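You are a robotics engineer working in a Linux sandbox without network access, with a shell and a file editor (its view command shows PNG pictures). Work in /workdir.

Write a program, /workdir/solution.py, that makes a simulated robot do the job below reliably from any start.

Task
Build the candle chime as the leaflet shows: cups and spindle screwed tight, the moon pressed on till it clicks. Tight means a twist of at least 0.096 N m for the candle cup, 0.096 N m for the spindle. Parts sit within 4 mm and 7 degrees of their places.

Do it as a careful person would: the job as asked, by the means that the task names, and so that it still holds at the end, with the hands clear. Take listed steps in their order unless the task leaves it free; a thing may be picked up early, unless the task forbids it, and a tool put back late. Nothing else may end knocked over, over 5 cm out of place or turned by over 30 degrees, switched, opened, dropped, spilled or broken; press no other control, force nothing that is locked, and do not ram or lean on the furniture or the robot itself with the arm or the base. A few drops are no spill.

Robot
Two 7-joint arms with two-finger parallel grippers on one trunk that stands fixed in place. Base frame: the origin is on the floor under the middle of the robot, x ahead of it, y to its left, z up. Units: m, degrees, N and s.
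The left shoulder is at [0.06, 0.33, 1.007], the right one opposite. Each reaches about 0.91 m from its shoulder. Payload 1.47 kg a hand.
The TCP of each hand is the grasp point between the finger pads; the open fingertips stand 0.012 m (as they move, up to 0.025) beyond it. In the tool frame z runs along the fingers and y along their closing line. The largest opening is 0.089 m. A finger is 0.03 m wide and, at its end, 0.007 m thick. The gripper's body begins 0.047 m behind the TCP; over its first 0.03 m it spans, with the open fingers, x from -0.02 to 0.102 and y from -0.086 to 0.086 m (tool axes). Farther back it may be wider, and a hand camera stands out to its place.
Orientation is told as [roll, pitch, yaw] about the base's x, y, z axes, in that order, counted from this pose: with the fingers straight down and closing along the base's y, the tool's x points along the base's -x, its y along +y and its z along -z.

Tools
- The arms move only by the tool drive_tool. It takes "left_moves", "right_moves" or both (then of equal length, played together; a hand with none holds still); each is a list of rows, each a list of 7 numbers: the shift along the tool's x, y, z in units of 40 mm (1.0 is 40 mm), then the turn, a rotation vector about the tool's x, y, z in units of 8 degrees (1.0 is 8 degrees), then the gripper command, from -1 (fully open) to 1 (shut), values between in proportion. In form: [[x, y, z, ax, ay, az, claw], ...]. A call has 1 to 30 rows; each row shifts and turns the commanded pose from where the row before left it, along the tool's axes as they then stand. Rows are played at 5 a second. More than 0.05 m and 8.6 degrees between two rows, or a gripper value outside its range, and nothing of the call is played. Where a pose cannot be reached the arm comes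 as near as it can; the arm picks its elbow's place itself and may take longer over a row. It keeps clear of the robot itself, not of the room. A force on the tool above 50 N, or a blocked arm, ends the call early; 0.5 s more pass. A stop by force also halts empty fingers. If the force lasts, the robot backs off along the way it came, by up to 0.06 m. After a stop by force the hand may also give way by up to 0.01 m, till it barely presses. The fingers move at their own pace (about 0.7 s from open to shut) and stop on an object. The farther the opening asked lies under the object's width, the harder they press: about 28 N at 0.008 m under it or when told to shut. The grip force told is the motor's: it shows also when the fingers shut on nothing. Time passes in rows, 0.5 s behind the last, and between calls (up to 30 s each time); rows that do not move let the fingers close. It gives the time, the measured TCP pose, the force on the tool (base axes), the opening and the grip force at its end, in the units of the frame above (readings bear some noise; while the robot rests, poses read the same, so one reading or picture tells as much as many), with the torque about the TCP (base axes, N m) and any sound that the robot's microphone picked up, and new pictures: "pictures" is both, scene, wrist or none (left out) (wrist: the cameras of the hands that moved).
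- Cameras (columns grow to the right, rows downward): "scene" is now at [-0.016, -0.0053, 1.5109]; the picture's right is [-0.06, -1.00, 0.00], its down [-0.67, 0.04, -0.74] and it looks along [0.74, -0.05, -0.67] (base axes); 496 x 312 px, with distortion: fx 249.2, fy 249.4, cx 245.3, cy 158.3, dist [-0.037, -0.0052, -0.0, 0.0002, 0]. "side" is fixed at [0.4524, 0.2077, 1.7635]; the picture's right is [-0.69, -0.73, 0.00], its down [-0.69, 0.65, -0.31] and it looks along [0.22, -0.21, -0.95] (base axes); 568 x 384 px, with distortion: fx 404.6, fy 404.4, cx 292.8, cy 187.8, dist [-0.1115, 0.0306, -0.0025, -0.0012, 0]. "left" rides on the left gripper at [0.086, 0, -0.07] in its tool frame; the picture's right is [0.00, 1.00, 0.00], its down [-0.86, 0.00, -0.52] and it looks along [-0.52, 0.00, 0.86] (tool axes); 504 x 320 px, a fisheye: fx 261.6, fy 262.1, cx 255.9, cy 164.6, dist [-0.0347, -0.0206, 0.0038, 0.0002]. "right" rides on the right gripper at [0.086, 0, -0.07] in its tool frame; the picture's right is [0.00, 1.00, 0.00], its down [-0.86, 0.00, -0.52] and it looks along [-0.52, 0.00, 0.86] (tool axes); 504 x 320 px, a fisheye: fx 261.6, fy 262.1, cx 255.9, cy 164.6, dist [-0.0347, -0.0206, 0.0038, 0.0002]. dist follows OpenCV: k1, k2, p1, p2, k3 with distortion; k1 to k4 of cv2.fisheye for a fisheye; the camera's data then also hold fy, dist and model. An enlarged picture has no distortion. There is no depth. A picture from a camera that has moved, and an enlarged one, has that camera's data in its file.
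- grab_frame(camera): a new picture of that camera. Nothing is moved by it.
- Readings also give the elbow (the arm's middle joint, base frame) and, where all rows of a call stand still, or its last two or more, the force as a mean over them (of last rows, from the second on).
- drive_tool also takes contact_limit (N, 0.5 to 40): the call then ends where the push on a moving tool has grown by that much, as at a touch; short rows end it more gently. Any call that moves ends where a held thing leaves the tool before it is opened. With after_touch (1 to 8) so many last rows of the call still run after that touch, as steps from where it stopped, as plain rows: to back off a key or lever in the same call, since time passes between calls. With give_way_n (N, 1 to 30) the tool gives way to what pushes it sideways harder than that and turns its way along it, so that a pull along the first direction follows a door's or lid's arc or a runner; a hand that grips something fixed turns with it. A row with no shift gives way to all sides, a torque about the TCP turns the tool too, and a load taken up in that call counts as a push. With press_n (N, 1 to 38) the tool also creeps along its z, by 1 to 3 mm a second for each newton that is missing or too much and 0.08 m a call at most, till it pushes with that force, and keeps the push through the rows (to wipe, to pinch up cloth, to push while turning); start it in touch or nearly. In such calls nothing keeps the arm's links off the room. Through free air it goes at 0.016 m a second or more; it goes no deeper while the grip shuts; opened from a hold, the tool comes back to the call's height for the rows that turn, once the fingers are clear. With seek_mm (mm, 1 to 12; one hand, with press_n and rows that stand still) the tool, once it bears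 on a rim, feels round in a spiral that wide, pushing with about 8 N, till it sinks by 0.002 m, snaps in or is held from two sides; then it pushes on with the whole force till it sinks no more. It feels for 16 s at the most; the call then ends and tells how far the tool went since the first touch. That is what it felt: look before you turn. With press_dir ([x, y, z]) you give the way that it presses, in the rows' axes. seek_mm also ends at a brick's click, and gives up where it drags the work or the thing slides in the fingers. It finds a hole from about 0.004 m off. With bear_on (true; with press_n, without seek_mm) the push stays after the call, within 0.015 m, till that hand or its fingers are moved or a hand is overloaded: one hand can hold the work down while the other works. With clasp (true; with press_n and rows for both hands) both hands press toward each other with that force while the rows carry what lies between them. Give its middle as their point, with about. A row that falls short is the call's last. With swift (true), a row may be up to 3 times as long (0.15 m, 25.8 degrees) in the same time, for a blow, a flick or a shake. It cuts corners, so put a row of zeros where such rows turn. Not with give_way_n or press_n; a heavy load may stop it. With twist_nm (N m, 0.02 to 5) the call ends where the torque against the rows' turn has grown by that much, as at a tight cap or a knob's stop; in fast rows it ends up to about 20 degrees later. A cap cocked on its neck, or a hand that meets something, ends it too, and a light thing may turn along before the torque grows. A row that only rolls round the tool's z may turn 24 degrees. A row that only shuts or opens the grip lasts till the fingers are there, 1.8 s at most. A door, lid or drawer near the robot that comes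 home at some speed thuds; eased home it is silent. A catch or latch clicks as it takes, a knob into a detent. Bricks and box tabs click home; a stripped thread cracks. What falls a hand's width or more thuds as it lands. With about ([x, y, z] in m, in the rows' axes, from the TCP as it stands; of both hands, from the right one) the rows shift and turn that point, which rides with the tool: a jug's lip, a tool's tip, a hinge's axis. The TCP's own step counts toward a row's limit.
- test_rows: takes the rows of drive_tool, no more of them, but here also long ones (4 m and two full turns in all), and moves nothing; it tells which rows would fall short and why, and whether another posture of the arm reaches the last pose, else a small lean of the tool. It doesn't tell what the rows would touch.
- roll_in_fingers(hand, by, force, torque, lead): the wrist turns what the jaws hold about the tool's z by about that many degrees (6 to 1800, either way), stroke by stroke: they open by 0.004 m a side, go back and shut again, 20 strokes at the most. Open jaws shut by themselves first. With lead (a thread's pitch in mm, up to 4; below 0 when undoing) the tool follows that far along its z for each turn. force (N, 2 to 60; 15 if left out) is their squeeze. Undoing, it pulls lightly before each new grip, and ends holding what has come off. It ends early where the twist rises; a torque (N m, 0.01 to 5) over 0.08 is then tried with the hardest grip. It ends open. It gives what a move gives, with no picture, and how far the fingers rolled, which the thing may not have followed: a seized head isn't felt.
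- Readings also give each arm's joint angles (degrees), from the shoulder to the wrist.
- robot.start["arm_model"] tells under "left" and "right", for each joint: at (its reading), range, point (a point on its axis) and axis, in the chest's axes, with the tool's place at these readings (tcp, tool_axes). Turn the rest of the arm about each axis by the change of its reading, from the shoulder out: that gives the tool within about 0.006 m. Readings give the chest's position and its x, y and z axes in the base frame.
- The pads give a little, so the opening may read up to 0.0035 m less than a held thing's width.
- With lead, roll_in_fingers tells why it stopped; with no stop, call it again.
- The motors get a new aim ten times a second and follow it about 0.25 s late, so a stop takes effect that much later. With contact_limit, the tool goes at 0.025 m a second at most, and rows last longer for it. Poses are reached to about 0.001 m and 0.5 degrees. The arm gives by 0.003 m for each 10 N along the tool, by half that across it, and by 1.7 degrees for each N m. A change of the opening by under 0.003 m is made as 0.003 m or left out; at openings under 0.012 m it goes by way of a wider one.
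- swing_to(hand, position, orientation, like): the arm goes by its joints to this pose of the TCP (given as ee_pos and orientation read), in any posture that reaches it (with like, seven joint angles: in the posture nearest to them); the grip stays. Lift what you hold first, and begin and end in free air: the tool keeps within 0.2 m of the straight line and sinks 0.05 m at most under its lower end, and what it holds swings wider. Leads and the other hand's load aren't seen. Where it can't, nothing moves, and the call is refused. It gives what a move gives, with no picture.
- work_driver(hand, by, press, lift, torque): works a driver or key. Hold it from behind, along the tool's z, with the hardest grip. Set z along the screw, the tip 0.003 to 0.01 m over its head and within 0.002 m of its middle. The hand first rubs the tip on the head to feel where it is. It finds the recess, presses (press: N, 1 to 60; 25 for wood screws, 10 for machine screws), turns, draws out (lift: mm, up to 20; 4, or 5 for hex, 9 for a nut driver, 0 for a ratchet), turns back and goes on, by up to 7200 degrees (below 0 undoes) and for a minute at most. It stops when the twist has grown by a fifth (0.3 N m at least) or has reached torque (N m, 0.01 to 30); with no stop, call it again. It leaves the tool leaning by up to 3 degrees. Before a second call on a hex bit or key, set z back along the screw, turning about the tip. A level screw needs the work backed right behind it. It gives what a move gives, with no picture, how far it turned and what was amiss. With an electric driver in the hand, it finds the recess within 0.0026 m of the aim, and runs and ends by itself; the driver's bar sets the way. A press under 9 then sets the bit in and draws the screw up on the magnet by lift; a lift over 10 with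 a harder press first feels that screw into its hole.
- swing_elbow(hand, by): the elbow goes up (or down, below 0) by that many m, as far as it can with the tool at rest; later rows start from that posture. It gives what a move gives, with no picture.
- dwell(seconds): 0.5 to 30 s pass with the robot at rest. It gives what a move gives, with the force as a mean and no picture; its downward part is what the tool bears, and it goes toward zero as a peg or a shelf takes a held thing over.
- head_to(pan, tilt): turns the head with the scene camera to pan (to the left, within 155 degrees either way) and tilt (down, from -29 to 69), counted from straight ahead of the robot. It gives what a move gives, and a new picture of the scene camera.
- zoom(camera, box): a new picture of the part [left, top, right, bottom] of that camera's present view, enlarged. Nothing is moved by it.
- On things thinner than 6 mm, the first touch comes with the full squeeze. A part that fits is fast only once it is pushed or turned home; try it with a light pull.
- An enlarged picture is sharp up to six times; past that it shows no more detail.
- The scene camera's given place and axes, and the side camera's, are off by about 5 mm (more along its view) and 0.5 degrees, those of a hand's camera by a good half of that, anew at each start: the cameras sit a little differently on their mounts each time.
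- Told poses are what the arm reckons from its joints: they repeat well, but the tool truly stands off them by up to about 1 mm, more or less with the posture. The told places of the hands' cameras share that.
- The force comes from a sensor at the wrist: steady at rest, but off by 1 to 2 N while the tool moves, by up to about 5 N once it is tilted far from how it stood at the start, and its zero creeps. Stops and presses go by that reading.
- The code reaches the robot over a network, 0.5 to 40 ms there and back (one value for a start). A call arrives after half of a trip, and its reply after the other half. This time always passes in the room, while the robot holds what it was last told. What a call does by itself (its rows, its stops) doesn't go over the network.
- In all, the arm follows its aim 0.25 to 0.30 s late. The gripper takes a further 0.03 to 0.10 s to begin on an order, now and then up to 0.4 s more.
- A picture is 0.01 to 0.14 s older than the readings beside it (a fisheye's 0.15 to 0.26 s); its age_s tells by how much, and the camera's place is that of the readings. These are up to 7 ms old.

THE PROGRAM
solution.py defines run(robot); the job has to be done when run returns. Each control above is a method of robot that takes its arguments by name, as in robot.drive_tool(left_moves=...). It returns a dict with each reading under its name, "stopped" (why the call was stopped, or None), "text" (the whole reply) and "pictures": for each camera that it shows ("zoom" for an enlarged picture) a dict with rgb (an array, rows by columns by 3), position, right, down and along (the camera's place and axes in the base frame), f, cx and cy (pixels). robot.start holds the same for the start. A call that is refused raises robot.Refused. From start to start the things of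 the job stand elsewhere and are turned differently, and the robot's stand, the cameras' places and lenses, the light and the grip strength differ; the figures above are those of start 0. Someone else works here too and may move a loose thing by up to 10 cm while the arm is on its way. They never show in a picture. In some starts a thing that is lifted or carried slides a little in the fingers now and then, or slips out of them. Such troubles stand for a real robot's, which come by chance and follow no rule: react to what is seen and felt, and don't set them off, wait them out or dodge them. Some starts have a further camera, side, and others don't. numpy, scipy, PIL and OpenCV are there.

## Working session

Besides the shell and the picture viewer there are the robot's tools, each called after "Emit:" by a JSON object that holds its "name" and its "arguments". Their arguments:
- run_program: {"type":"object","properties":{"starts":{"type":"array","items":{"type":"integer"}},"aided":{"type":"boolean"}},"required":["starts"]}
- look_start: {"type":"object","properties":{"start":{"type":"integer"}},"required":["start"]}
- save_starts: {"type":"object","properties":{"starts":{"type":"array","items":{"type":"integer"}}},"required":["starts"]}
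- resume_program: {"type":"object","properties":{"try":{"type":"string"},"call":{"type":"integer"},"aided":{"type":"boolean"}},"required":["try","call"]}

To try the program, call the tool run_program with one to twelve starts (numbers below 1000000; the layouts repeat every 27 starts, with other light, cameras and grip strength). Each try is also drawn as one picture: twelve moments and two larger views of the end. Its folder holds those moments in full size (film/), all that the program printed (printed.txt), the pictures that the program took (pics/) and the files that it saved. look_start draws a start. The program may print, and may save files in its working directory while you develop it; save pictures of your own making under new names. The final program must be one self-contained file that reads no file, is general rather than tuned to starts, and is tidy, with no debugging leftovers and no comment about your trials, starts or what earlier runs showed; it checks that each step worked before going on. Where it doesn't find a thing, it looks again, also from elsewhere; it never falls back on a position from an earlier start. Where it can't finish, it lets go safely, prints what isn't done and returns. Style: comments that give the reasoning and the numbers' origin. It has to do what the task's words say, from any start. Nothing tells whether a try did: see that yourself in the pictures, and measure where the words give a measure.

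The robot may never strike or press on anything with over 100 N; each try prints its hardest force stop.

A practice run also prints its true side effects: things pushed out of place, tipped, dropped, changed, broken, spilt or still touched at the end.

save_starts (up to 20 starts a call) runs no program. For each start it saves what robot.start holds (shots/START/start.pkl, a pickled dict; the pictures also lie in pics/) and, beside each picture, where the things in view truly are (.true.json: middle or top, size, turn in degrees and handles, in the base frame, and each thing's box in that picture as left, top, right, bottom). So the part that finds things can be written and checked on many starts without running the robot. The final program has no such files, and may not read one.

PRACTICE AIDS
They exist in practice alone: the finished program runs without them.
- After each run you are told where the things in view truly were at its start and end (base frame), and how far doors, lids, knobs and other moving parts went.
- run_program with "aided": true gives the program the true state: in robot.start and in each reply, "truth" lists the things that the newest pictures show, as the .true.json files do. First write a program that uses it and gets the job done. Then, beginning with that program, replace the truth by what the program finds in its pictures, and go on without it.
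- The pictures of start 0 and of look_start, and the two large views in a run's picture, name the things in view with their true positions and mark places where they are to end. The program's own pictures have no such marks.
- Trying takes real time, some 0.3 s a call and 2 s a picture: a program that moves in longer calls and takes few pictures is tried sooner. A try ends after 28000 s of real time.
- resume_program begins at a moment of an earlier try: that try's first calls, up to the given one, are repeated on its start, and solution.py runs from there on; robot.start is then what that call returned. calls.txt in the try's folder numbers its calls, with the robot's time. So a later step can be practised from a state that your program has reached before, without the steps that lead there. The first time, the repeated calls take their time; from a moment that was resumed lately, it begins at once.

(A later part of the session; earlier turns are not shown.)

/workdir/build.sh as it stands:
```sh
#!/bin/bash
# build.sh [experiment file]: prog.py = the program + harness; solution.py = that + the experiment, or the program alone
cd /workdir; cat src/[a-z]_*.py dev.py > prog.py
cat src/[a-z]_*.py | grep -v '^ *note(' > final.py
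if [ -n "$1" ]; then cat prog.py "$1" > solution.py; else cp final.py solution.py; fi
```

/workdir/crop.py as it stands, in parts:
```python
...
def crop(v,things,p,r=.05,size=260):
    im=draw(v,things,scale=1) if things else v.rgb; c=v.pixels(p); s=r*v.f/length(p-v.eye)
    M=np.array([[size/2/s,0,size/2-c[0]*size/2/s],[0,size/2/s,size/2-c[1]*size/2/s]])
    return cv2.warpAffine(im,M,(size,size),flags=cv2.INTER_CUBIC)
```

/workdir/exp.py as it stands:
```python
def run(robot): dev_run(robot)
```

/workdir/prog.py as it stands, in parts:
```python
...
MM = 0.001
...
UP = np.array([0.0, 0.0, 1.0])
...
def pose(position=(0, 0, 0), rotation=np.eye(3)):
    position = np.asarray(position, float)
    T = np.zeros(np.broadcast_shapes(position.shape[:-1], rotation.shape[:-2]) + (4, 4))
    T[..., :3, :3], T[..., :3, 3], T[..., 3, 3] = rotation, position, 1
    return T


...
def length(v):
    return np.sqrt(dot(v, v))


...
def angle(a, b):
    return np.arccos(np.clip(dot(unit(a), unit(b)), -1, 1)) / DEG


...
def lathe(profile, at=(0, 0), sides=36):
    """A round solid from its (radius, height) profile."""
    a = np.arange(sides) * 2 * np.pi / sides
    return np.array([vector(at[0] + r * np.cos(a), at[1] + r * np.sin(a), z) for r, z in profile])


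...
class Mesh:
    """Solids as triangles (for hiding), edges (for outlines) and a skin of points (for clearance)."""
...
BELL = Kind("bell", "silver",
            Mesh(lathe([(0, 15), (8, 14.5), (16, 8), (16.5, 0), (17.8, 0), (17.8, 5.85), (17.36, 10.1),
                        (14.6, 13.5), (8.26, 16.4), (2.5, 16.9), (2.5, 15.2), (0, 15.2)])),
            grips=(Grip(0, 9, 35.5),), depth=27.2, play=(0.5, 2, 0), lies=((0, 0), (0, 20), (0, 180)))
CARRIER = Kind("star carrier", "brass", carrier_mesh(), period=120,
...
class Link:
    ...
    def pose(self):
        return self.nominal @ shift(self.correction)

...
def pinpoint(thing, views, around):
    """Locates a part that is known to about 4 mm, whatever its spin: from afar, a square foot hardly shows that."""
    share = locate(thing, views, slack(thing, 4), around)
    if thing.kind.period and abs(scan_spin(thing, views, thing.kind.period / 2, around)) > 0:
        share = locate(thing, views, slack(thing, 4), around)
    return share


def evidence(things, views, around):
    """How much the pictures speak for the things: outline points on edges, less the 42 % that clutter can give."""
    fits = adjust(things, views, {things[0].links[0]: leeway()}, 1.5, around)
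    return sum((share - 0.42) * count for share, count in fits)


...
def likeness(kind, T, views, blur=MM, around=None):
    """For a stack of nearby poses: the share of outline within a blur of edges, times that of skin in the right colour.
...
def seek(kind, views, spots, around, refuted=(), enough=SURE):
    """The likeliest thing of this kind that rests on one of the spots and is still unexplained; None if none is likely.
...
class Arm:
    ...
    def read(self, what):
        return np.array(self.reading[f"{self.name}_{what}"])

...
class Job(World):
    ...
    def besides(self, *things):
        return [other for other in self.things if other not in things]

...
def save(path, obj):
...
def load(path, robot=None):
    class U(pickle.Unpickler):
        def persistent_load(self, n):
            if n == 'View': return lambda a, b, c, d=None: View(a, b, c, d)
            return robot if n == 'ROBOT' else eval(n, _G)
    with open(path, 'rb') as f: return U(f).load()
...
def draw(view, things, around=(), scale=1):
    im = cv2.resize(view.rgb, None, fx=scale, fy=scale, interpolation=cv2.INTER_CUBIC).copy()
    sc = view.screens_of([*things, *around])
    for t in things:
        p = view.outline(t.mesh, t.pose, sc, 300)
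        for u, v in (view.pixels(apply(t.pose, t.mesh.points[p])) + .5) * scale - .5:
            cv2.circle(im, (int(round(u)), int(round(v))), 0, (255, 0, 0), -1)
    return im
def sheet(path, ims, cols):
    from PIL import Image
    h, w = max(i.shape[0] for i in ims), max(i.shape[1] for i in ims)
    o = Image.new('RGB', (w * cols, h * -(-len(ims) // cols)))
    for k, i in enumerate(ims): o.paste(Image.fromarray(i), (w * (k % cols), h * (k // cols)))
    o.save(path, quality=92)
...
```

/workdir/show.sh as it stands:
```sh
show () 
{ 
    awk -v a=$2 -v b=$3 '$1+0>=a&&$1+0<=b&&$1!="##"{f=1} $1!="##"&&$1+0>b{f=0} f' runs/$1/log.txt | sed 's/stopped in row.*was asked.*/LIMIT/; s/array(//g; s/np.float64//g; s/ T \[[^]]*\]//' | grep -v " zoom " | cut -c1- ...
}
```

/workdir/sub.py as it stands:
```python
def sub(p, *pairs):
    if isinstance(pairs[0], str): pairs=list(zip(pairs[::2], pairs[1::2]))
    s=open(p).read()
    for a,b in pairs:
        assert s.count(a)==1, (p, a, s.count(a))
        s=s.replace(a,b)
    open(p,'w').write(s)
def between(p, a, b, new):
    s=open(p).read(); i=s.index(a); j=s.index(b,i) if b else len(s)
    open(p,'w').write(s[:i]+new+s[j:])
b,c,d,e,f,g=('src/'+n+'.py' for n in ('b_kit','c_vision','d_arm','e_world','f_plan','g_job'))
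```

View /workdir/o.png

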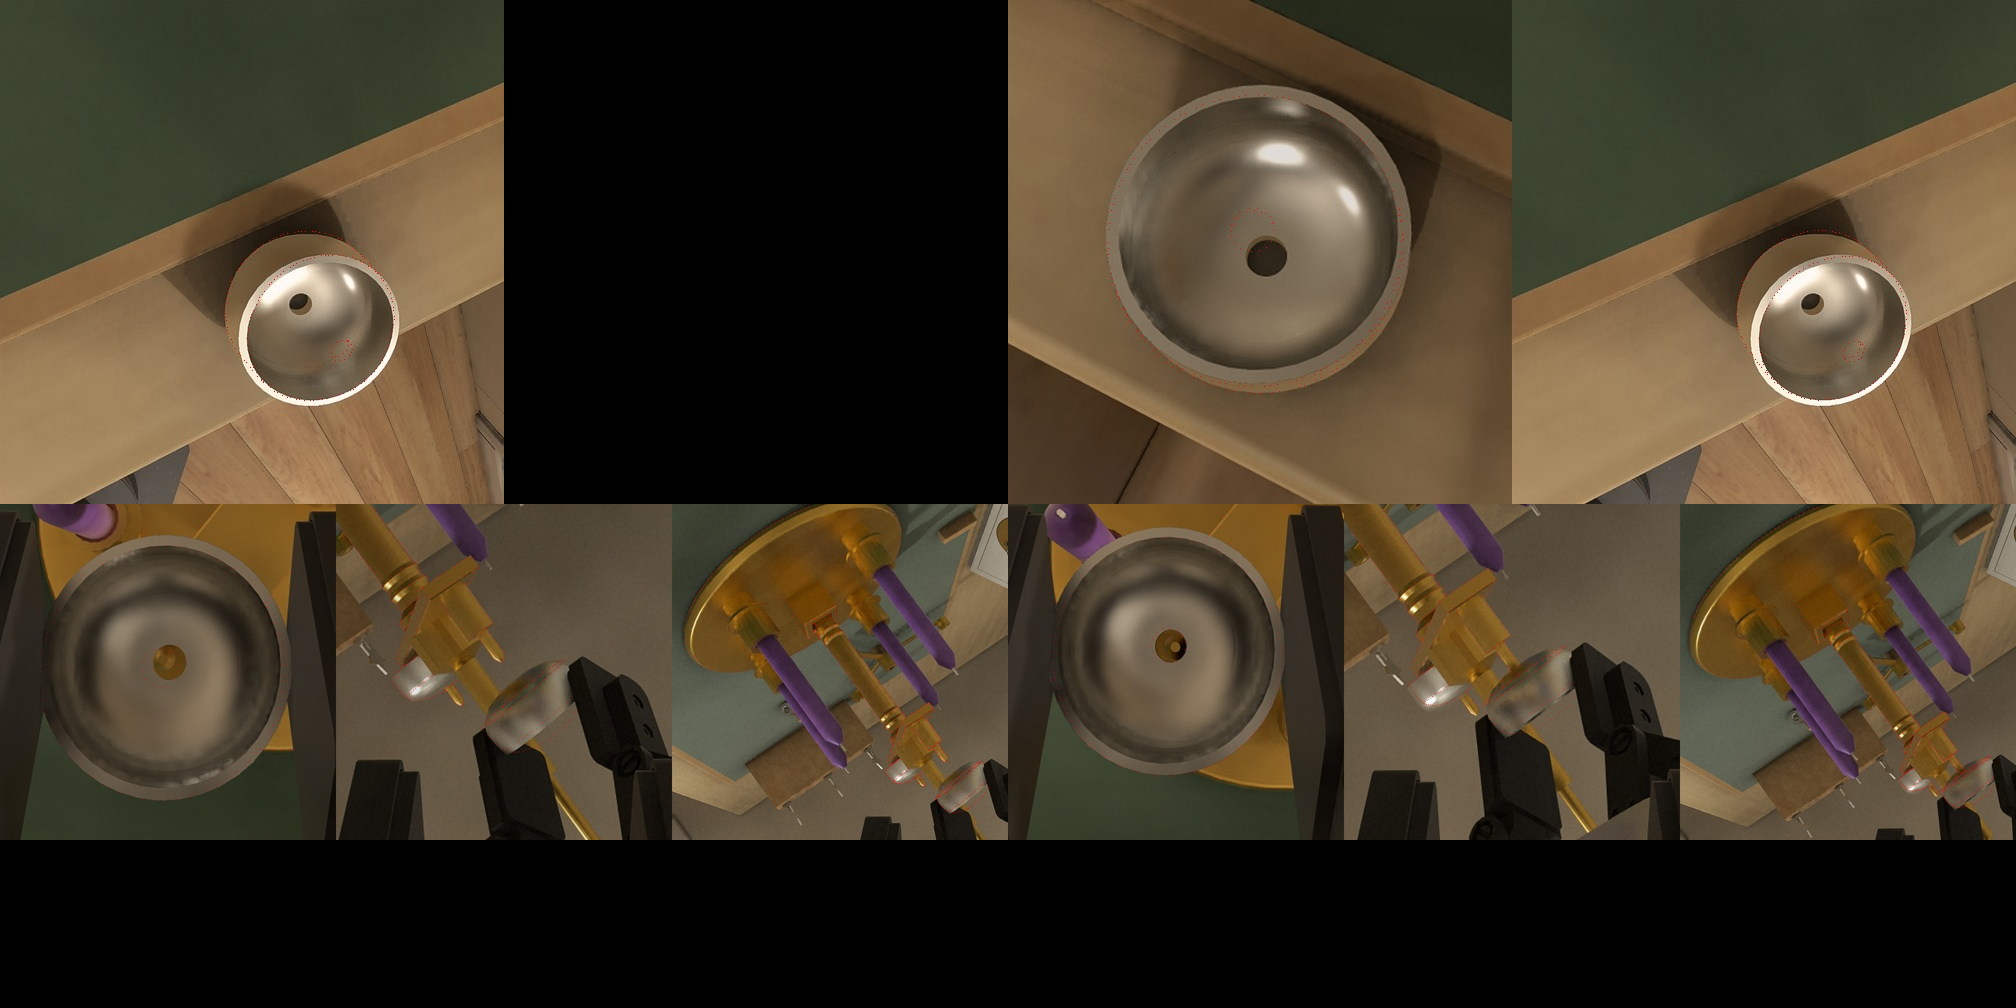

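```bash
cd /workdir; cat src/c_vision.py
```

```text
# -------------------------------------------------------------------- vision

# Steps in colour are taken as a share of the brightness, so that an edge is as strong in the shade as in the light.
DARK = 25           # added to all levels, or the grain in black would count as edges
SPREAD = {"mat": 0.04, "table": 0.04, "wood": 0.05, "silver": 0.06, "brass": 0.12}     # of each colour's chroma
FAINT_EDGE = 0.04   # the share per pixel at which an edge counts half: four times the grain


class Link:
    """A rigid transform: its nominal value and a correction that pictures can find."""

    def __init__(self, nominal):
        self.nominal, self.correction = nominal, np.zeros(6)

    @property
    def pose(self):
        return self.nominal @ shift(self.correction)

    def accept(self):
        """Takes the corrected value as the nominal one."""
        self.nominal, self.correction = self.pose, np.zeros(6)


def leeway(mm=0, degrees=0):
    """How uncertain a link is along and about its three axes."""
    return np.r_[np.broadcast_to(mm, 3) * MM, np.broadcast_to(degrees, 3) * DEG]


class Chain:
    """Something placed by links in series, which it may share with other things."""

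    def pose_with(self, changes):
        T = np.eye(4)
        for link in self.links:
            T = T @ link.nominal @ shift(link.correction + changes.get(link, 0))
        return T

    @property
    def pose(self):
        return self.pose_with({})

    def twists(self, link):
        """How the link's six corrections move the world: columns of (velocity at the origin, rotation)."""
        T = np.eye(4)
        for each in self.links[:self.links.index(link)]:
            T = T @ each.pose
        R, pivot = (T @ link.nominal)[:3, :3], (T @ link.pose)[:3, 3]
        return np.block([[R, np.cross(pivot, R.T).T], [np.zeros((3, 3)), R]])


class Thing(Chain):
    def __init__(self, kind, links, mesh=None):
        self.kind, self.links, self.mesh = kind, links, mesh or kind.mesh
        self.sunk = 0           # mm that it must rise along its axis to be out of what it stands in or on

    @property
    def middle(self):
        return apply(self.pose, self.mesh.middle[None])[0]

    @property
    def skin(self):
        return apply(self.pose, self.mesh.skin)

    @property
    def triangles(self):
        return apply(self.pose, self.mesh.triangles)


def camera_pose(picture):
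    axes = np.c_[picture["right"], picture["down"], picture["along"]]
    return pose(picture["position"], Rotation.from_matrix(axes).as_matrix())


def sample(image, pixels):
    """The image's values at the pixels; zero outside it."""
    # OpenCV takes a table of pixels with under 32767 rows and columns.
    count = pixels.size // 2
    table = np.resize(pixels.astype(np.float32), (count // 256 + 1, 256, 2))
    values = cv2.remap(image, table, None, cv2.INTER_LINEAR).reshape((-1,) + image.shape[2:])
    return values[:count].reshape(pixels.shape[:-1] + image.shape[2:])


class View(Chain):
    """An enlarged (so undistorted) picture. Its links: where the hand or head stood, then those of the camera."""

    def __init__(self, picture, links, screens, palette):
        self.links, self.palette = links, palette
        self.rgb, self.f, self.centre = picture["rgb"], picture["f"], np.array([picture["cx"], picture["cy"]])
        self.image = cv2.GaussianBlur(self.rgb.astype(np.float32) + DARK, (0, 0), 1.0)
        self.free, self.fields = np.ones(self.rgb.shape[:2], np.float32), {}
        self.update()
        self.screens = screens[length(screens.mean(1) - self.eye) > 0.04]   # the hands, but not this camera's housing

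    def update(self):
        T = self.pose
        self.eye, self.axes = T[:3, 3], T[:3, :3]

    def pixels(self, points):
        q = (points - self.eye) @ self.axes
        return q[..., :2] / np.maximum(q[..., 2:], MM) * self.f + self.centre

    def rays(self, pixels):
        return np.c_[(pixels - self.centre) / self.f, np.ones(len(pixels))] @ self.axes.T

    def shows(self, pixels, border=3):
        return ((pixels > border) & (pixels < np.array(self.rgb.shape[1::-1]) - 1 - border)).all(-1)

    def hidden(self, points, triangles):
        """Which points lie behind a triangle, by more than the 0.6 mm that a surface hides its own outline."""
        rays, corners = unit(points - self.eye), triangles - self.eye
        normals = np.cross(corners[:, 1] - corners[:, 0], corners[:, 2] - corners[:, 0])
        offsets = dot(normals, corners[:, 0])
        seen, spots = self.pixels(triangles), self.pixels(points)
        use = (offsets < 0) & (seen.max(1) >= spots.min(0)).all(1) & (seen.min(1) <= spots.max(0)).all(1)
        corners, normals, offsets = corners[use], normals[use], offsets[use]
        within = np.ones((len(rays), len(corners)), bool)
        for k in range(3):
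            within &= rays @ unit(np.cross(corners[:, k], corners[:, k - 1])).T > -1e-7
        i, j = np.nonzero(within)
        slope = np.minimum(dot(rays[i], normals[j]), -1e-15)
        behind = length(points[i] - self.eye) - offsets[j] / slope
        covered = (behind > 0.6 * MM) & (behind * -slope > 0.05 * MM * length(normals[j]))
        return np.isin(np.arange(len(rays)), i[covered])

    def outline(self, mesh, T, screens, most):
        """Indices of edge pieces that this view should show, evenly spread over the picture."""
        i = mesh.edges_from(apply(inverse(T), self.eye[None])[0])
        points = apply(T, mesh.points[i])
        pixels = self.pixels(points)
        run = np.cumsum(length(self.pixels(points + mesh.along[i] @ T[:3, :3].T) - pixels) * self.shows(pixels))
        if len(run) == 0 or run[-1] < 10:
            return i[:0]
        k = np.unique(np.searchsorted(run, np.arange(1, run[-1], max(2, run[-1] / most))))
        return i[k] if screens is None else i[k[~self.hidden(points[k], screens)]]

    def screens_of(self, things):
        return np.concatenate([self.screens, *(thing.triangles for thing in things)])

    @cached_property
    def chroma(self):
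        """Log of red over green and of green over blue: the same in light and shade, and shifted as one by a cast."""
        return -np.diff(np.log(self.image), axis=2)

    @cached_property
    def paint(self):
        """For each colour of the palette, and for "other", how likely each pixel is of it."""
        fits = {name: np.exp(-0.5 * (length(self.chroma - colour) / SPREAD[name]) ** 2)
                for name, colour in self.palette.items()}
        fits["other"] = np.full(self.free.shape, 0.01)      # it wins from three spreads off every known colour
        return {name: (fit / sum(fits.values())).astype(np.float32) for name, fit in fits.items()}

    def painted(self, colour, points):
        """How likely the picture shows the colour at the points; where it shows them not, an even guess."""
        pixels = self.pixels(points)
        return 0.4 + sample(self.free, pixels) * (sample(self.paint[colour], pixels) - 0.4)

    @cached_property
    def edges(self):
        """The picture's edges as thin lines, with their direction as a doubled angle."""
        dx, dy = (cv2.Sobel(self.image, cv2.CV_32F, *d, scale=1 / 8) / self.image for d in ((1, 0), (0, 1)))
        doubled = ((dx + 1j * dy) ** 2).sum(2)
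        strength, across = np.abs(doubled), np.exp(0.5j * np.angle(doubled))
        here, step = np.indices(strength.shape)[::-1].transpose(1, 2, 0), np.dstack([across.real, across.imag])
        ridge = (strength >= sample(strength, here + step)) & (strength > sample(strength, here - step))
        return np.dstack([doubled.real, doubled.imag]) * (ridge / (strength + FAINT_EDGE ** 2))[..., None]

    def field(self, blur):
        """The unexplained edges, spread by the blur, and where the picture is still unexplained."""
        if blur not in self.fields:
            spread = cv2.GaussianBlur(self.edges * self.free[..., None], (0, 0), blur) * blur * 2.5
            self.fields[blur] = np.dstack([spread, self.free]).astype(np.float32)
        return self.fields[blur]

    def explain(self, triangles):
        """Blanks these triangles, and 3 pixels round them for the blur of their edges."""
        covered = np.zeros(self.free.shape, np.uint8)
        for corners in self.pixels(triangles[((triangles - self.eye) @ self.axes[:, 2] > 0.01).all(1)]):
            cv2.fillConvexPoly(covered, np.rint(corners).astype(np.int32), 1)
        self.free, self.fields = self.free * (1 - cv2.dilate(covered, np.ones((7, 7), np.uint8))), {}

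    def agreement(self, mesh, pieces, T, blur):
        """Per piece, how well the picture has an edge there that runs its way.

        That is 1 at best and about 0 on clutter; a piece that is out of sight counts a little over clutter.
        """
        pixels = self.pixels(apply(T, mesh.points[pieces]))
        x, y = np.moveaxis(unit(self.pixels(apply(T, mesh.points[pieces] + mesh.along[pieces])) - pixels), -1, 0)
        found = sample(self.field(blur), pixels)
        return np.clip((y * y - x * x) * found[..., 0] - 2 * x * y * found[..., 1], -0.3, 1) + 0.1 * (1 - found[..., 2])

    def edges_across(self, pixels, normals, reach):
        """Along each normal: the places of the steps in colour, and their strengths from 0 to 1."""
        k = np.arange(-reach - 2, reach + 3)
        path, along = pixels[:, None] + normals[:, None] * k[:, None], normals[:, None] @ [[0, -1], [1, 0]]
        colour = sum(sample(self.image, path + side * along) for side in (-2, 0, 2)) / 3
        # A step and its two neighbours are divided by the same brightness, lest the peak slide to the dark side.
        change, level = (colour[:, 2:] - colour[:, :-2]) / 2, np.maximum(colour[:, 2:-2], DARK)
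        before, at, after = (length(step / level) for step in (change[:, :-2], change[:, 1:-1], change[:, 2:]))
        peak = (at > before) & (at >= after) & self.shows(path[:, 2:-2], 4)
        places = k[2:-2] + peak * (before - after) / np.minimum(2 * (before - 2 * at + after), -1e-9)
        return places, peak * at ** 2 / (at ** 2 + FAINT_EDGE ** 2)


class Camera(Chain):
    def __init__(self, robot, name, stand):
        self.robot, self.name, self.lens = robot, name, robot.start["pictures"][name]
        # The error of the mount comes first, so that it turns about the TCP.
        self.mount, self.palette = Link(np.eye(4)), {}
        self.links = [self.mount, Link(inverse(stand) @ camera_pose(self.lens))]

    def shoot(self, stand, points, screens):
        """An enlarged picture that takes in the points. The lens's distortion is small enough for a margin to cover."""
        q = apply(inverse(stand.pose @ self.pose), points)
        off_axis = np.minimum(angle(q, UP), 80) * DEG
        radius = self.lens["f"] * (off_axis if self.lens.get("model") == "fisheye" else np.tan(off_axis))
        pixels = unit(q[:, :2]) * radius[:, None] + (self.lens["cx"], self.lens["cy"])
        size = np.array(self.lens["rgb"].shape[1::-1])
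        # A box under a sixth of the picture shows no more detail.
        half = np.clip(np.ptp(pixels, axis=0) / 2 + 5, size / 12, size / 2)
        middle = np.clip((pixels.min(0) + pixels.max(0)) / 2, half, size - half)
        reply = self.robot.zoom(camera=self.name, box=np.rint(np.r_[middle - half, middle + half]).astype(int).tolist())
        return View(reply["pictures"]["zoom"], [stand, *self.links], screens, self.palette)


def scan(thing, views, ranges, around=()):
    """Searches the links, within their ranges, for where the thing's outline meets the most edges.

    Gives the blur used, in pixels: the result is good to about that.
    """
    links, span = list(ranges), np.concatenate(list(ranges.values()))
    outlines = [(view, view.outline(thing.mesh, thing.pose, view.screens_of([thing, *around]), 150)) for view in views]
    outlines = [(view, pieces) for view, pieces in outlines if len(pieces)]
    if not outlines:
        return 1
    # About eight blurs to the range, so that the first random samples can't all miss the peak.
    reach = max(span.reshape(-1, 6)[:, :3].max(), span.reshape(-1, 6)[:, 3:].max() * thing.mesh.radius)
    blurs = [int(np.clip(reach * view.f / length(thing.middle - view.eye) / 8, 2, 8)) for view, _ in outlines]

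    def cost(rows, _):
        T = thing.pose_with(dict(zip(links, np.split(rows * span, len(links), axis=1))))
        scores = [view.agreement(thing.mesh, pieces, T, blur) for (view, pieces), blur in zip(outlines, blurs)]
        return 0.02 * dot(rows, rows * (span > 0)) - np.hstack(scores).mean(1)

    best, _ = search(cost, -np.ones(len(span)), np.ones(len(span)), seeds=[np.zeros(len(span))])
    for link, change in zip(links, np.split(best * span, len(links))):
        link.correction = link.correction + change
    return max(blurs)


def scan_spin(thing, views, span, around=()):
    """Turns the thing about its own z to where it fits best, and gives that turn. Each step needs its own outline."""
    link, step = thing.links[-1], min(5, 3 * MM / length(thing.mesh.skin[:, :2]).max() / DEG)
    start, spins, scores = link.pose, step * np.arange(-(span // step), span // step + 1), []
    for degrees in spins:
        link.nominal, link.correction = start @ turn(z=degrees), np.zeros(6)
        T, found = thing.pose, []
        for view in views:
            if view.shows(view.pixels(thing.middle), -200):
                pieces = view.outline(thing.mesh, T, view.screens_of([thing, *around]), 400)
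                found.append(view.agreement(thing.mesh, pieces, T, 3))
        scores.append(np.concatenate([[0], *found]).mean() - 1e-4 * abs(degrees))
    link.nominal = start @ turn(z=spins[np.argmax(scores)])
    return spins[np.argmax(scores)]


def adjust(things, views, leeways, width=4, around=()):
    """Corrects the links named in leeways so that the things' outlines lie on the pictures' edges.

    Each outline point is drawn to the edges across it, the nearer the more; the
    width of that pull shrinks from the given one to a pixel, so that shadows and
    reflections close by drop out. A leeway is a standard deviation about the
    link's nominal value. Gives, for each thing, the share of its outline that
    then lies on an edge, and the number of outline points.
    """
    links, sigma = list(leeways), np.concatenate(list(leeways.values()))
    while True:
        rows, places, strengths, owners = [], [], [], []
        for view in views:
            screens = view.screens_of([*things, *around])
            for number, thing in enumerate(things):
                T = thing.pose
                pieces = view.outline(thing.mesh, T, screens, 500)
                if not len(pieces):
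                    continue
                points = apply(T, thing.mesh.points[pieces])
                pixels = view.pixels(points)
                along = view.pixels(points + thing.mesh.along[pieces] @ T[:3, :3].T) - pixels
                normals = unit(along) @ [[0, 1], [-1, 0]]
                # Pixels along the normal for each metre that the point moves, then for each twist.
                pull = np.c_[normals * view.f, -dot(normals, pixels - view.centre)] @ view.axes.T
                pull /= ((points - view.eye) @ view.axes[:, 2])[:, None]
                pull = np.c_[pull, np.cross(points, pull)]
                rows.append(np.hstack([pull @ thing.twists(link) if link in thing.links else
                                       -pull @ view.twists(link) if link in view.links else
                                       0 * pull for link in links]))
                place, strength = view.edges_across(pixels, normals, int(2.5 * width) + 2)
                places.append(place)
                strengths.append(strength)
                owners.append(np.full(len(pieces), number))
        if not rows:
            return [(0, 0)] * len(things)
        J, places, strengths, owners = np.vstack(rows) * sigma, *map(np.concatenate, (places, strengths, owners))
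        before = np.concatenate([link.correction for link in links]) / np.where(sigma > 0, sigma, np.inf)
        change = np.zeros(len(sigma))
        for w in np.repeat(np.maximum([width, 0.7 * width, 0.5 * width], 0.8), 3):
            miss = places - (J @ change)[:, None]
            weight = strengths * np.exp(-0.5 * (miss / w) ** 2)
            weight /= (weight.sum(1, keepdims=True) + 0.15) * (2 * w) ** 2
            change += np.linalg.solve((J.T * weight.sum(1)) @ J + np.eye(len(sigma)),
                                      J.T @ dot(weight, miss) - before - change)
        for link, step in zip(links, np.split(change * sigma, len(links))):
            link.correction = link.correction + step
        for view in views:
            view.update()
        if width <= 1.5:
            met = (strengths * np.exp(-0.5 * ((places - (J @ change)[:, None]) / 1.5) ** 2)).max(1)
            counts = np.bincount(owners, minlength=len(things))
            return list(zip(np.bincount(owners, met, len(things)) / np.maximum(counts, 1), counts))
        width = max(1.5, width / 2)


def locate(thing, views, span, around=()):
    """Finds the thing within a span of its last link, keeps what it found, and gives the share of outline seen."""
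    link = thing.links[-1]
    blur = scan(thing, views, {link: span}, around)
    link.accept()
    share, _ = adjust([thing], views, {link: span / 2}, 1.5 * blur, around)[0]
    link.accept()
    return share


def slack(thing, mm):
    """A leeway in which no point of the thing moves by much more than so many mm."""
    degrees = min(15, mm * MM / thing.mesh.radius / DEG)
    return leeway(mm, (degrees, degrees, degrees * (thing.kind.period > 0)))


def pinpoint(thing, views, around):
    """Locates a part that is known to about 4 mm, whatever its spin: from afar, a square foot hardly shows that."""
    share = locate(thing, views, slack(thing, 4), around)
    if thing.kind.period and abs(scan_spin(thing, views, thing.kind.period / 2, around)) > 0:
        share = locate(thing, views, slack(thing, 4), around)
    return share


def evidence(things, views, around):
    """How much the pictures speak for the things: outline points on edges, less the 42 % that clutter can give."""
    fits = adjust(things, views, {things[0].links[0]: leeway()}, 1.5, around)
    return sum((share - 0.42) * count for share, count in fits)


# ------------------------------------------------------------------- finding

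# In pictures from afar a part has a likeness of 0.15 to 0.6, by what hides it; the best false match about 0.1.
LIKELY, SURE = 0.1, 0.3


def rests(kind):
    """The ways that the kind rests on level ground: its pose, and the turn after which that looks the same."""
    if kind.holder:
        yield move(z=kind.raised * MM), kind.period
    for spun, tilt in kind.lies:
        T = turn(x=tilt) @ turn(z=spun)
        x, y, _ = apply(T, kind.mesh.middle[None])[0] * (tilt > 0)
        yield move(-x, -y, -apply(T, kind.mesh.skin)[:, 2].min()) @ T, 360 if tilt % 180 else kind.period


def likeness(kind, T, views, blur=MM, around=None):
    """For a stack of nearby poses: the share of outline within a blur of edges, times that of skin in the right colour.

    Given the things around, only what they and the thing itself leave in sight counts; else it is a quick guess.
    """
    mesh, middle, edges, colours = kind.mesh, T[len(T) // 2], [], []
    for view in views:
        skin, screens = mesh.skin[::len(mesh.skin) // (30 if around is None else 200) + 1], None
        if around is not None:
            screens = np.concatenate([view.screens_of(around), apply(middle, mesh.triangles)])
            skin = skin[~view.hidden(apply(middle, skin), screens)]
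        pieces = view.outline(mesh, middle, screens, 40 if around is None else 200)
        if len(pieces) and len(skin):
            pixels = int(np.clip(np.rint(blur * view.f / length(middle[:3, 3] - view.eye)), 1, 12))
            edges.append(view.agreement(mesh, pieces, T, pixels).mean(1))
            colours.append(view.painted(kind.colour, apply(T, skin)).mean(1))
    # What few views show is less sure.
    return np.sum(edges, 0) * np.sum(colours, 0) / (len(edges) + 0.3) ** 2 + np.zeros(len(T))


def seek(kind, views, spots, around, refuted=(), enough=SURE):
    """The likeliest thing of this kind that rests on one of the spots and is still unexplained; None if none is likely.

    A match counts less where a closer look has refuted one before. Once one is likely enough, no other rest is tried.
    """
    tints = [cv2.GaussianBlur(view.paint[kind.colour] * view.free, (0, 0), 5) for view in views]
    best, most = None, LIKELY
    for rest, period in rests(kind):
        # Only where the views show its colour round its middle is it worth trying each turn.
        middles = spots + (rest @ (0, 0, kind.mesh.middle[2], 1))[2] * UP
        tint = sum(sample(image, view.pixels(middles)) for view, image in zip(views, tints))
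        tint /= sum(sample(view.free, view.pixels(middles)) for view in views) + 0.5
        some, found = spots[tint > max(0.12, np.sort(tint)[-1500:][0])], []
        # Within a tile the outline is much the same from spot to spot.
        tiles = np.floor(some[:, :2] / 0.08) @ (1, 100)
        yaws = np.arange(0, max(period, 1), min(20, 6 * MM / kind.mesh.radius / DEG))
        for tile in np.unique(tiles):
            poses = pose(some[tiles == tile]) @ turn(z=yaws[:, None]) @ rest
            watching = [view for view in views if view.shows(view.pixels(poses[0, 0, :3, 3]), -50)]
            scores = np.array([likeness(kind, T, watching, 3 * MM) for T in poses])
            # Every turn that beats its neighbours stays in: by this quick guess, the part's mirror image may be ahead.
            peaks = scores.max(1)
            for k in np.flatnonzero((peaks >= np.roll(peaks, 1)) & (peaks >= np.roll(peaks, -1))):
                found.append((peaks[k], poses[k, scores[k].argmax()]))
        for _, T in sorted(found, key=lambda each: -each[0])[:6 if period else 4]:
            thing = Thing(kind, [Link(T)])
            locate(thing, views, slack(thing, 4), around)
            score = likeness(kind, thing.pose[None], views, around=around)[0] * (0.8 if rest[2, 2] < -0.9 else 1)
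            score *= 0.7 ** sum(other.kind is kind and length(other.middle - thing.middle) < 0.01 for other in refuted)
            if score > most:
                best, most = thing, score
        if most > enough:
            break
    return best
```

```bash
cd /workdir; . ./show.sh; for r in runs/02[3-7]_* runs/030*; do grep -B2 "left the fingers" $r/log.txt | grep "left the tool" | sed "s/F \[.*stopped/stopped/" | cut -c1-100 | sed "s|^|$r |"; done; grep -h "TROUBLE" runs/02[3-7]_*/log.txt runs/030*/log.txt | sort | uniq -c
```

```text
runs/023_start2 173 t 349.7 l 13  p [0.7549, 0.1184, 0.905] stopped in row 4 (left hand): the held thing left the to
runs/023_start2 444 t 986.9 r 3  p [0.5817, -0.2782, 0.7938] stopped in row 3 (right hand): the held thing left the 
runs/025_start13 612 t 1459.4 l 3  p [0.6886, 0.0518, 0.7917] stopped in row 3 (left hand): the held thing left the t
runs/025_start13 841 t 1927.1 r 30  p [0.5777, 0.0879, 0.8549] stopped in row 30 (right hand): the held thing left th
runs/027_start28 372 t 825.5 r 3  p [0.6505, -0.2967, 0.7954] stopped in row 3 (right hand): the held thing left the 
runs/030_start34 202 t 441.2 l 14  p [0.553, 0.1469, 0.826] stopped in row 5 (left hand): the held thing left the too
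runs/030_start34 724 t 1597.8 r 17  p [0.7411, -0.1863, 0.9147] stopped in row 4 (right hand): the held thing left th
runs/030_start35 709 t 1464.1 r 24  p [0.5463, -0.3857, 0.8833] stopped in row 5 (right hand): the held thing left th
      1 ## TROUBLE no hand can turn the striker
      1 ## TROUBLE the bell bar has left the fingers
      4 ## TROUBLE the bell does not go into its seat
      2 ## TROUBLE the bell has left the fingers
      2 ## TROUBLE the candle does not go into its seat
      1 ## TROUBLE the candle has slipped too far in the fingers
      1 ## TROUBLE the column does not go into its seat
      1 ## TROUBLE the column is no longer where it was seen
      1 ## TROUBLE the cup does not go into its seat
      2 ## TROUBLE the cup has left the fingers
      7 ## TROUBLE the cup is no longer where it was seen
      1 ## TROUBLE the fingers shut to 12 mm instead of 21
      1 ## TROUBLE the fingers shut to 26 mm instead of 36
      1 ## TROUBLE the fingers shut to 28 mm instead of 21
      7 ## TROUBLE the left hand finds no free way (None)
     19 ## TROUBLE the moon does not click
      2 ## TROUBLE the moon has left the fingers
     11 ## TROUBLE the moon is no longer where it was seen
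      1 ## TROUBLE the moon is not seen in its seat
      4 ## TROUBLE the right hand finds no free way (None)
      1 ## TROUBLE the spindle has left the fingers
      2 ## TROUBLE the spindle is no longer where it was seen
      1 ## TROUBLE the spindle is not screwed home
      1 ## TROUBLE the spindle is not seen in its seat
      1 ## TROUBLE the star carrier does not turn into place
      1 ## TROUBLE the star carrier has left the fingers
```

```bash
cd /workdir; cat > b1.py <<'E'
import sys,glob,re
from prog import *
def cases(runs, name):
    for r in runs:
        lines=open(r+'/log.txt').read().split('\n'); n=0
        for i,l in enumerate(lines):
            m=re.match(r'(\d+) ',l)
            if m: n=int(m[1])
            if l.startswith('## recognise '+name+' ') and re.match(r'## recognise %s [\d-]'%name,l): yield r,n
def tryrest(kind, thing, views, others, job):
    out=[]; lies=kind.lies; hold=kind.holder
    spots=job.spots(0.003); spots=spots[length((spots-thing.middle)[:,:2])<0.025]
    for lie in lies:
        kind.lies=(lie,); kind.holder=None
        t=seek(kind,views,spots,others,enough=1)
        kind.lies=lies; kind.holder=hold
        if t is None: out.append(None); continue
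        sh=pinpoint(t,views,others)
        out.append((t,likeness(kind,t.pose[None],views,around=others)[0],likeness(kind,t.pose[None],views,0.3*MM,around=others)[0],sh,evidence([t],views,others)))
    return out
if __name__=='__main__':
    kind=eval(sys.argv[1]); ims=[]
    for r,n in cases(sys.argv[2:],kind.name):
        job,views,things=load(f'{r}/m{n:04d}.pk'); thing=things[0]; others=job.besides(thing)
        out=tryrest(kind,thing,views,others,job)
        print(r[5:],n,' | '.join('-' if o is None else 'tilt %3.0f like %.2f %.2f share %.2f ev %4.0f'%(angle(o[0].pose[:3,2],UP),*o[1:]) for o in out),flush=True)
        ims+=[draw(views[0],[o[0]] if o else [],others) for o in (out[0],out[-1])]
    sheet('o.jpg',ims[:16],4)
E
time python3 b1.py BELL runs/030_start35 runs/030_start34
```

```text
030_start35 671 tilt   2 like 0.45 0.28 share 0.71 ev   72 | tilt   2 like 0.46 0.28 share 0.71 ev   73 | tilt 178 like 0.31 0.16 share 0.47 ev   19
030_start35 699 tilt  16 like 0.24 0.16 share 0.62 ev   54 | tilt  17 like 0.26 0.16 share 0.62 ev   52 | tilt 162 like 0.20 0.10 share 0.37 ev  -22
030_start35 732 tilt   3 like 0.45 0.25 share 0.63 ev   57 | tilt   8 like 0.47 0.25 share 0.60 ev   47 | tilt 179 like 0.45 0.27 share 0.69 ev  111
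030_start35 835 tilt   5 like 0.46 0.26 share 0.65 ev   64 | tilt   5 like 0.47 0.27 share 0.66 ev   65 | tilt 179 like 0.47 0.29 share 0.70 ev  115
030_start35 937 tilt   5 like 0.42 0.32 share 0.62 ev   54 | tilt   5 like 0.46 0.35 share 0.62 ev   58 | tilt 180 like 0.37 0.28 share 0.60 ev   77
030_start35 1039 tilt   4 like 0.46 0.34 share 0.60 ev   49 | tilt   8 like 0.49 0.34 share 0.56 ev   37 | tilt 179 like 0.50 0.39 share 0.67 ev  105
030_start34 649 tilt   5 like 0.44 0.24 share 0.63 ev   56 | tilt   4 like 0.45 0.25 share 0.63 ev   55 | tilt 175 like 0.37 0.17 share 0.45 ev   10
030_start34 679 tilt  16 like 0.23 0.16 share 0.61 ev   47 | tilt  16 like 0.24 0.17 share 0.62 ev   48 | tilt 169 like 0.21 0.10 share 0.38 ev  -17
real	0m9.631s
user	0m9.629s
sys	0m0.223s
```

```bash
cd /workdir; python3 - <<'E'
from sub import *
sub(b, '''            Mesh(lathe([(0, 15), (8, 14.5), (16, 8), (16.5, 0), (17.8, 0), (17.8, 5.85), (17.36, 10.1),
                        (14.6, 13.5), (8.26, 16.4), (2.5, 16.9), (2.5, 15.2), (0, 15.2)])),
''','''            Mesh(lathe([(2.5, 16), (2.5, 15.2), (8, 14.7), (13.7, 12.2), (15.9, 9.4), (16.3, 5.8), (16.3, 0), (17.8, 0),
                        (17.8, 5.85), (17.36, 10.1), (14.6, 13.5), (8.26, 16.4), (2.5, 16.9), (2.5, 16)])),
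''')
E
./build.sh exp.py; time python3 b1.py BELL runs/030_start35 runs/030_start34; python3 - <<'E'
from PIL import Image
Image.open('/workdir/o.jpg').crop((0,0,2016,1512)).save('/workdir/o.png')
E
```

```text
030_start35 671 tilt   2 like 0.39 0.25 share 0.71 ev   72 | tilt   3 like 0.40 0.25 share 0.71 ev   70 | tilt 178 like 0.31 0.15 share 0.49 ev   23
030_start35 699 tilt  17 like 0.22 0.15 share 0.62 ev   52 | tilt  16 like 0.24 0.16 share 0.62 ev   53 | tilt 165 like 0.21 0.10 share 0.38 ev  -16
030_start35 732 tilt   5 like 0.39 0.23 share 0.65 ev   60 | tilt   6 like 0.41 0.23 share 0.61 ev   49 | tilt 180 like 0.39 0.28 share 0.82 ev  161
030_start35 835 tilt   4 like 0.41 0.23 share 0.65 ev   59 | tilt   5 like 0.42 0.25 share 0.67 ev   64 | tilt 179 like 0.38 0.28 share 0.83 ev  163
030_start35 937 tilt   4 like 0.42 0.30 share 0.55 ev   35 | tilt   5 like 0.43 0.33 share 0.62 ev   56 | tilt 180 like 0.41 0.34 share 0.74 ev  125
030_start35 1039 tilt   2 like 0.40 0.30 share 0.56 ev   37 | tilt   5 like 0.44 0.34 share 0.62 ev   53 | tilt 180 like 0.41 0.35 share 0.81 ev  154
030_start34 649 tilt   5 like 0.36 0.20 share 0.63 ev   56 | tilt   5 like 0.34 0.19 share 0.64 ev   55 | tilt 176 like 0.29 0.13 share 0.43 ev    7
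030_start34 679 tilt   9 like 0.23 0.14 share 0.51 ev   23 | tilt  16 like 0.23 0.17 share 0.61 ev   46 | tilt 168 like 0.22 0.10 share 0.37 ev  -19
real	0m9.740s
user	0m18.504s
sys	0m0.180s
```

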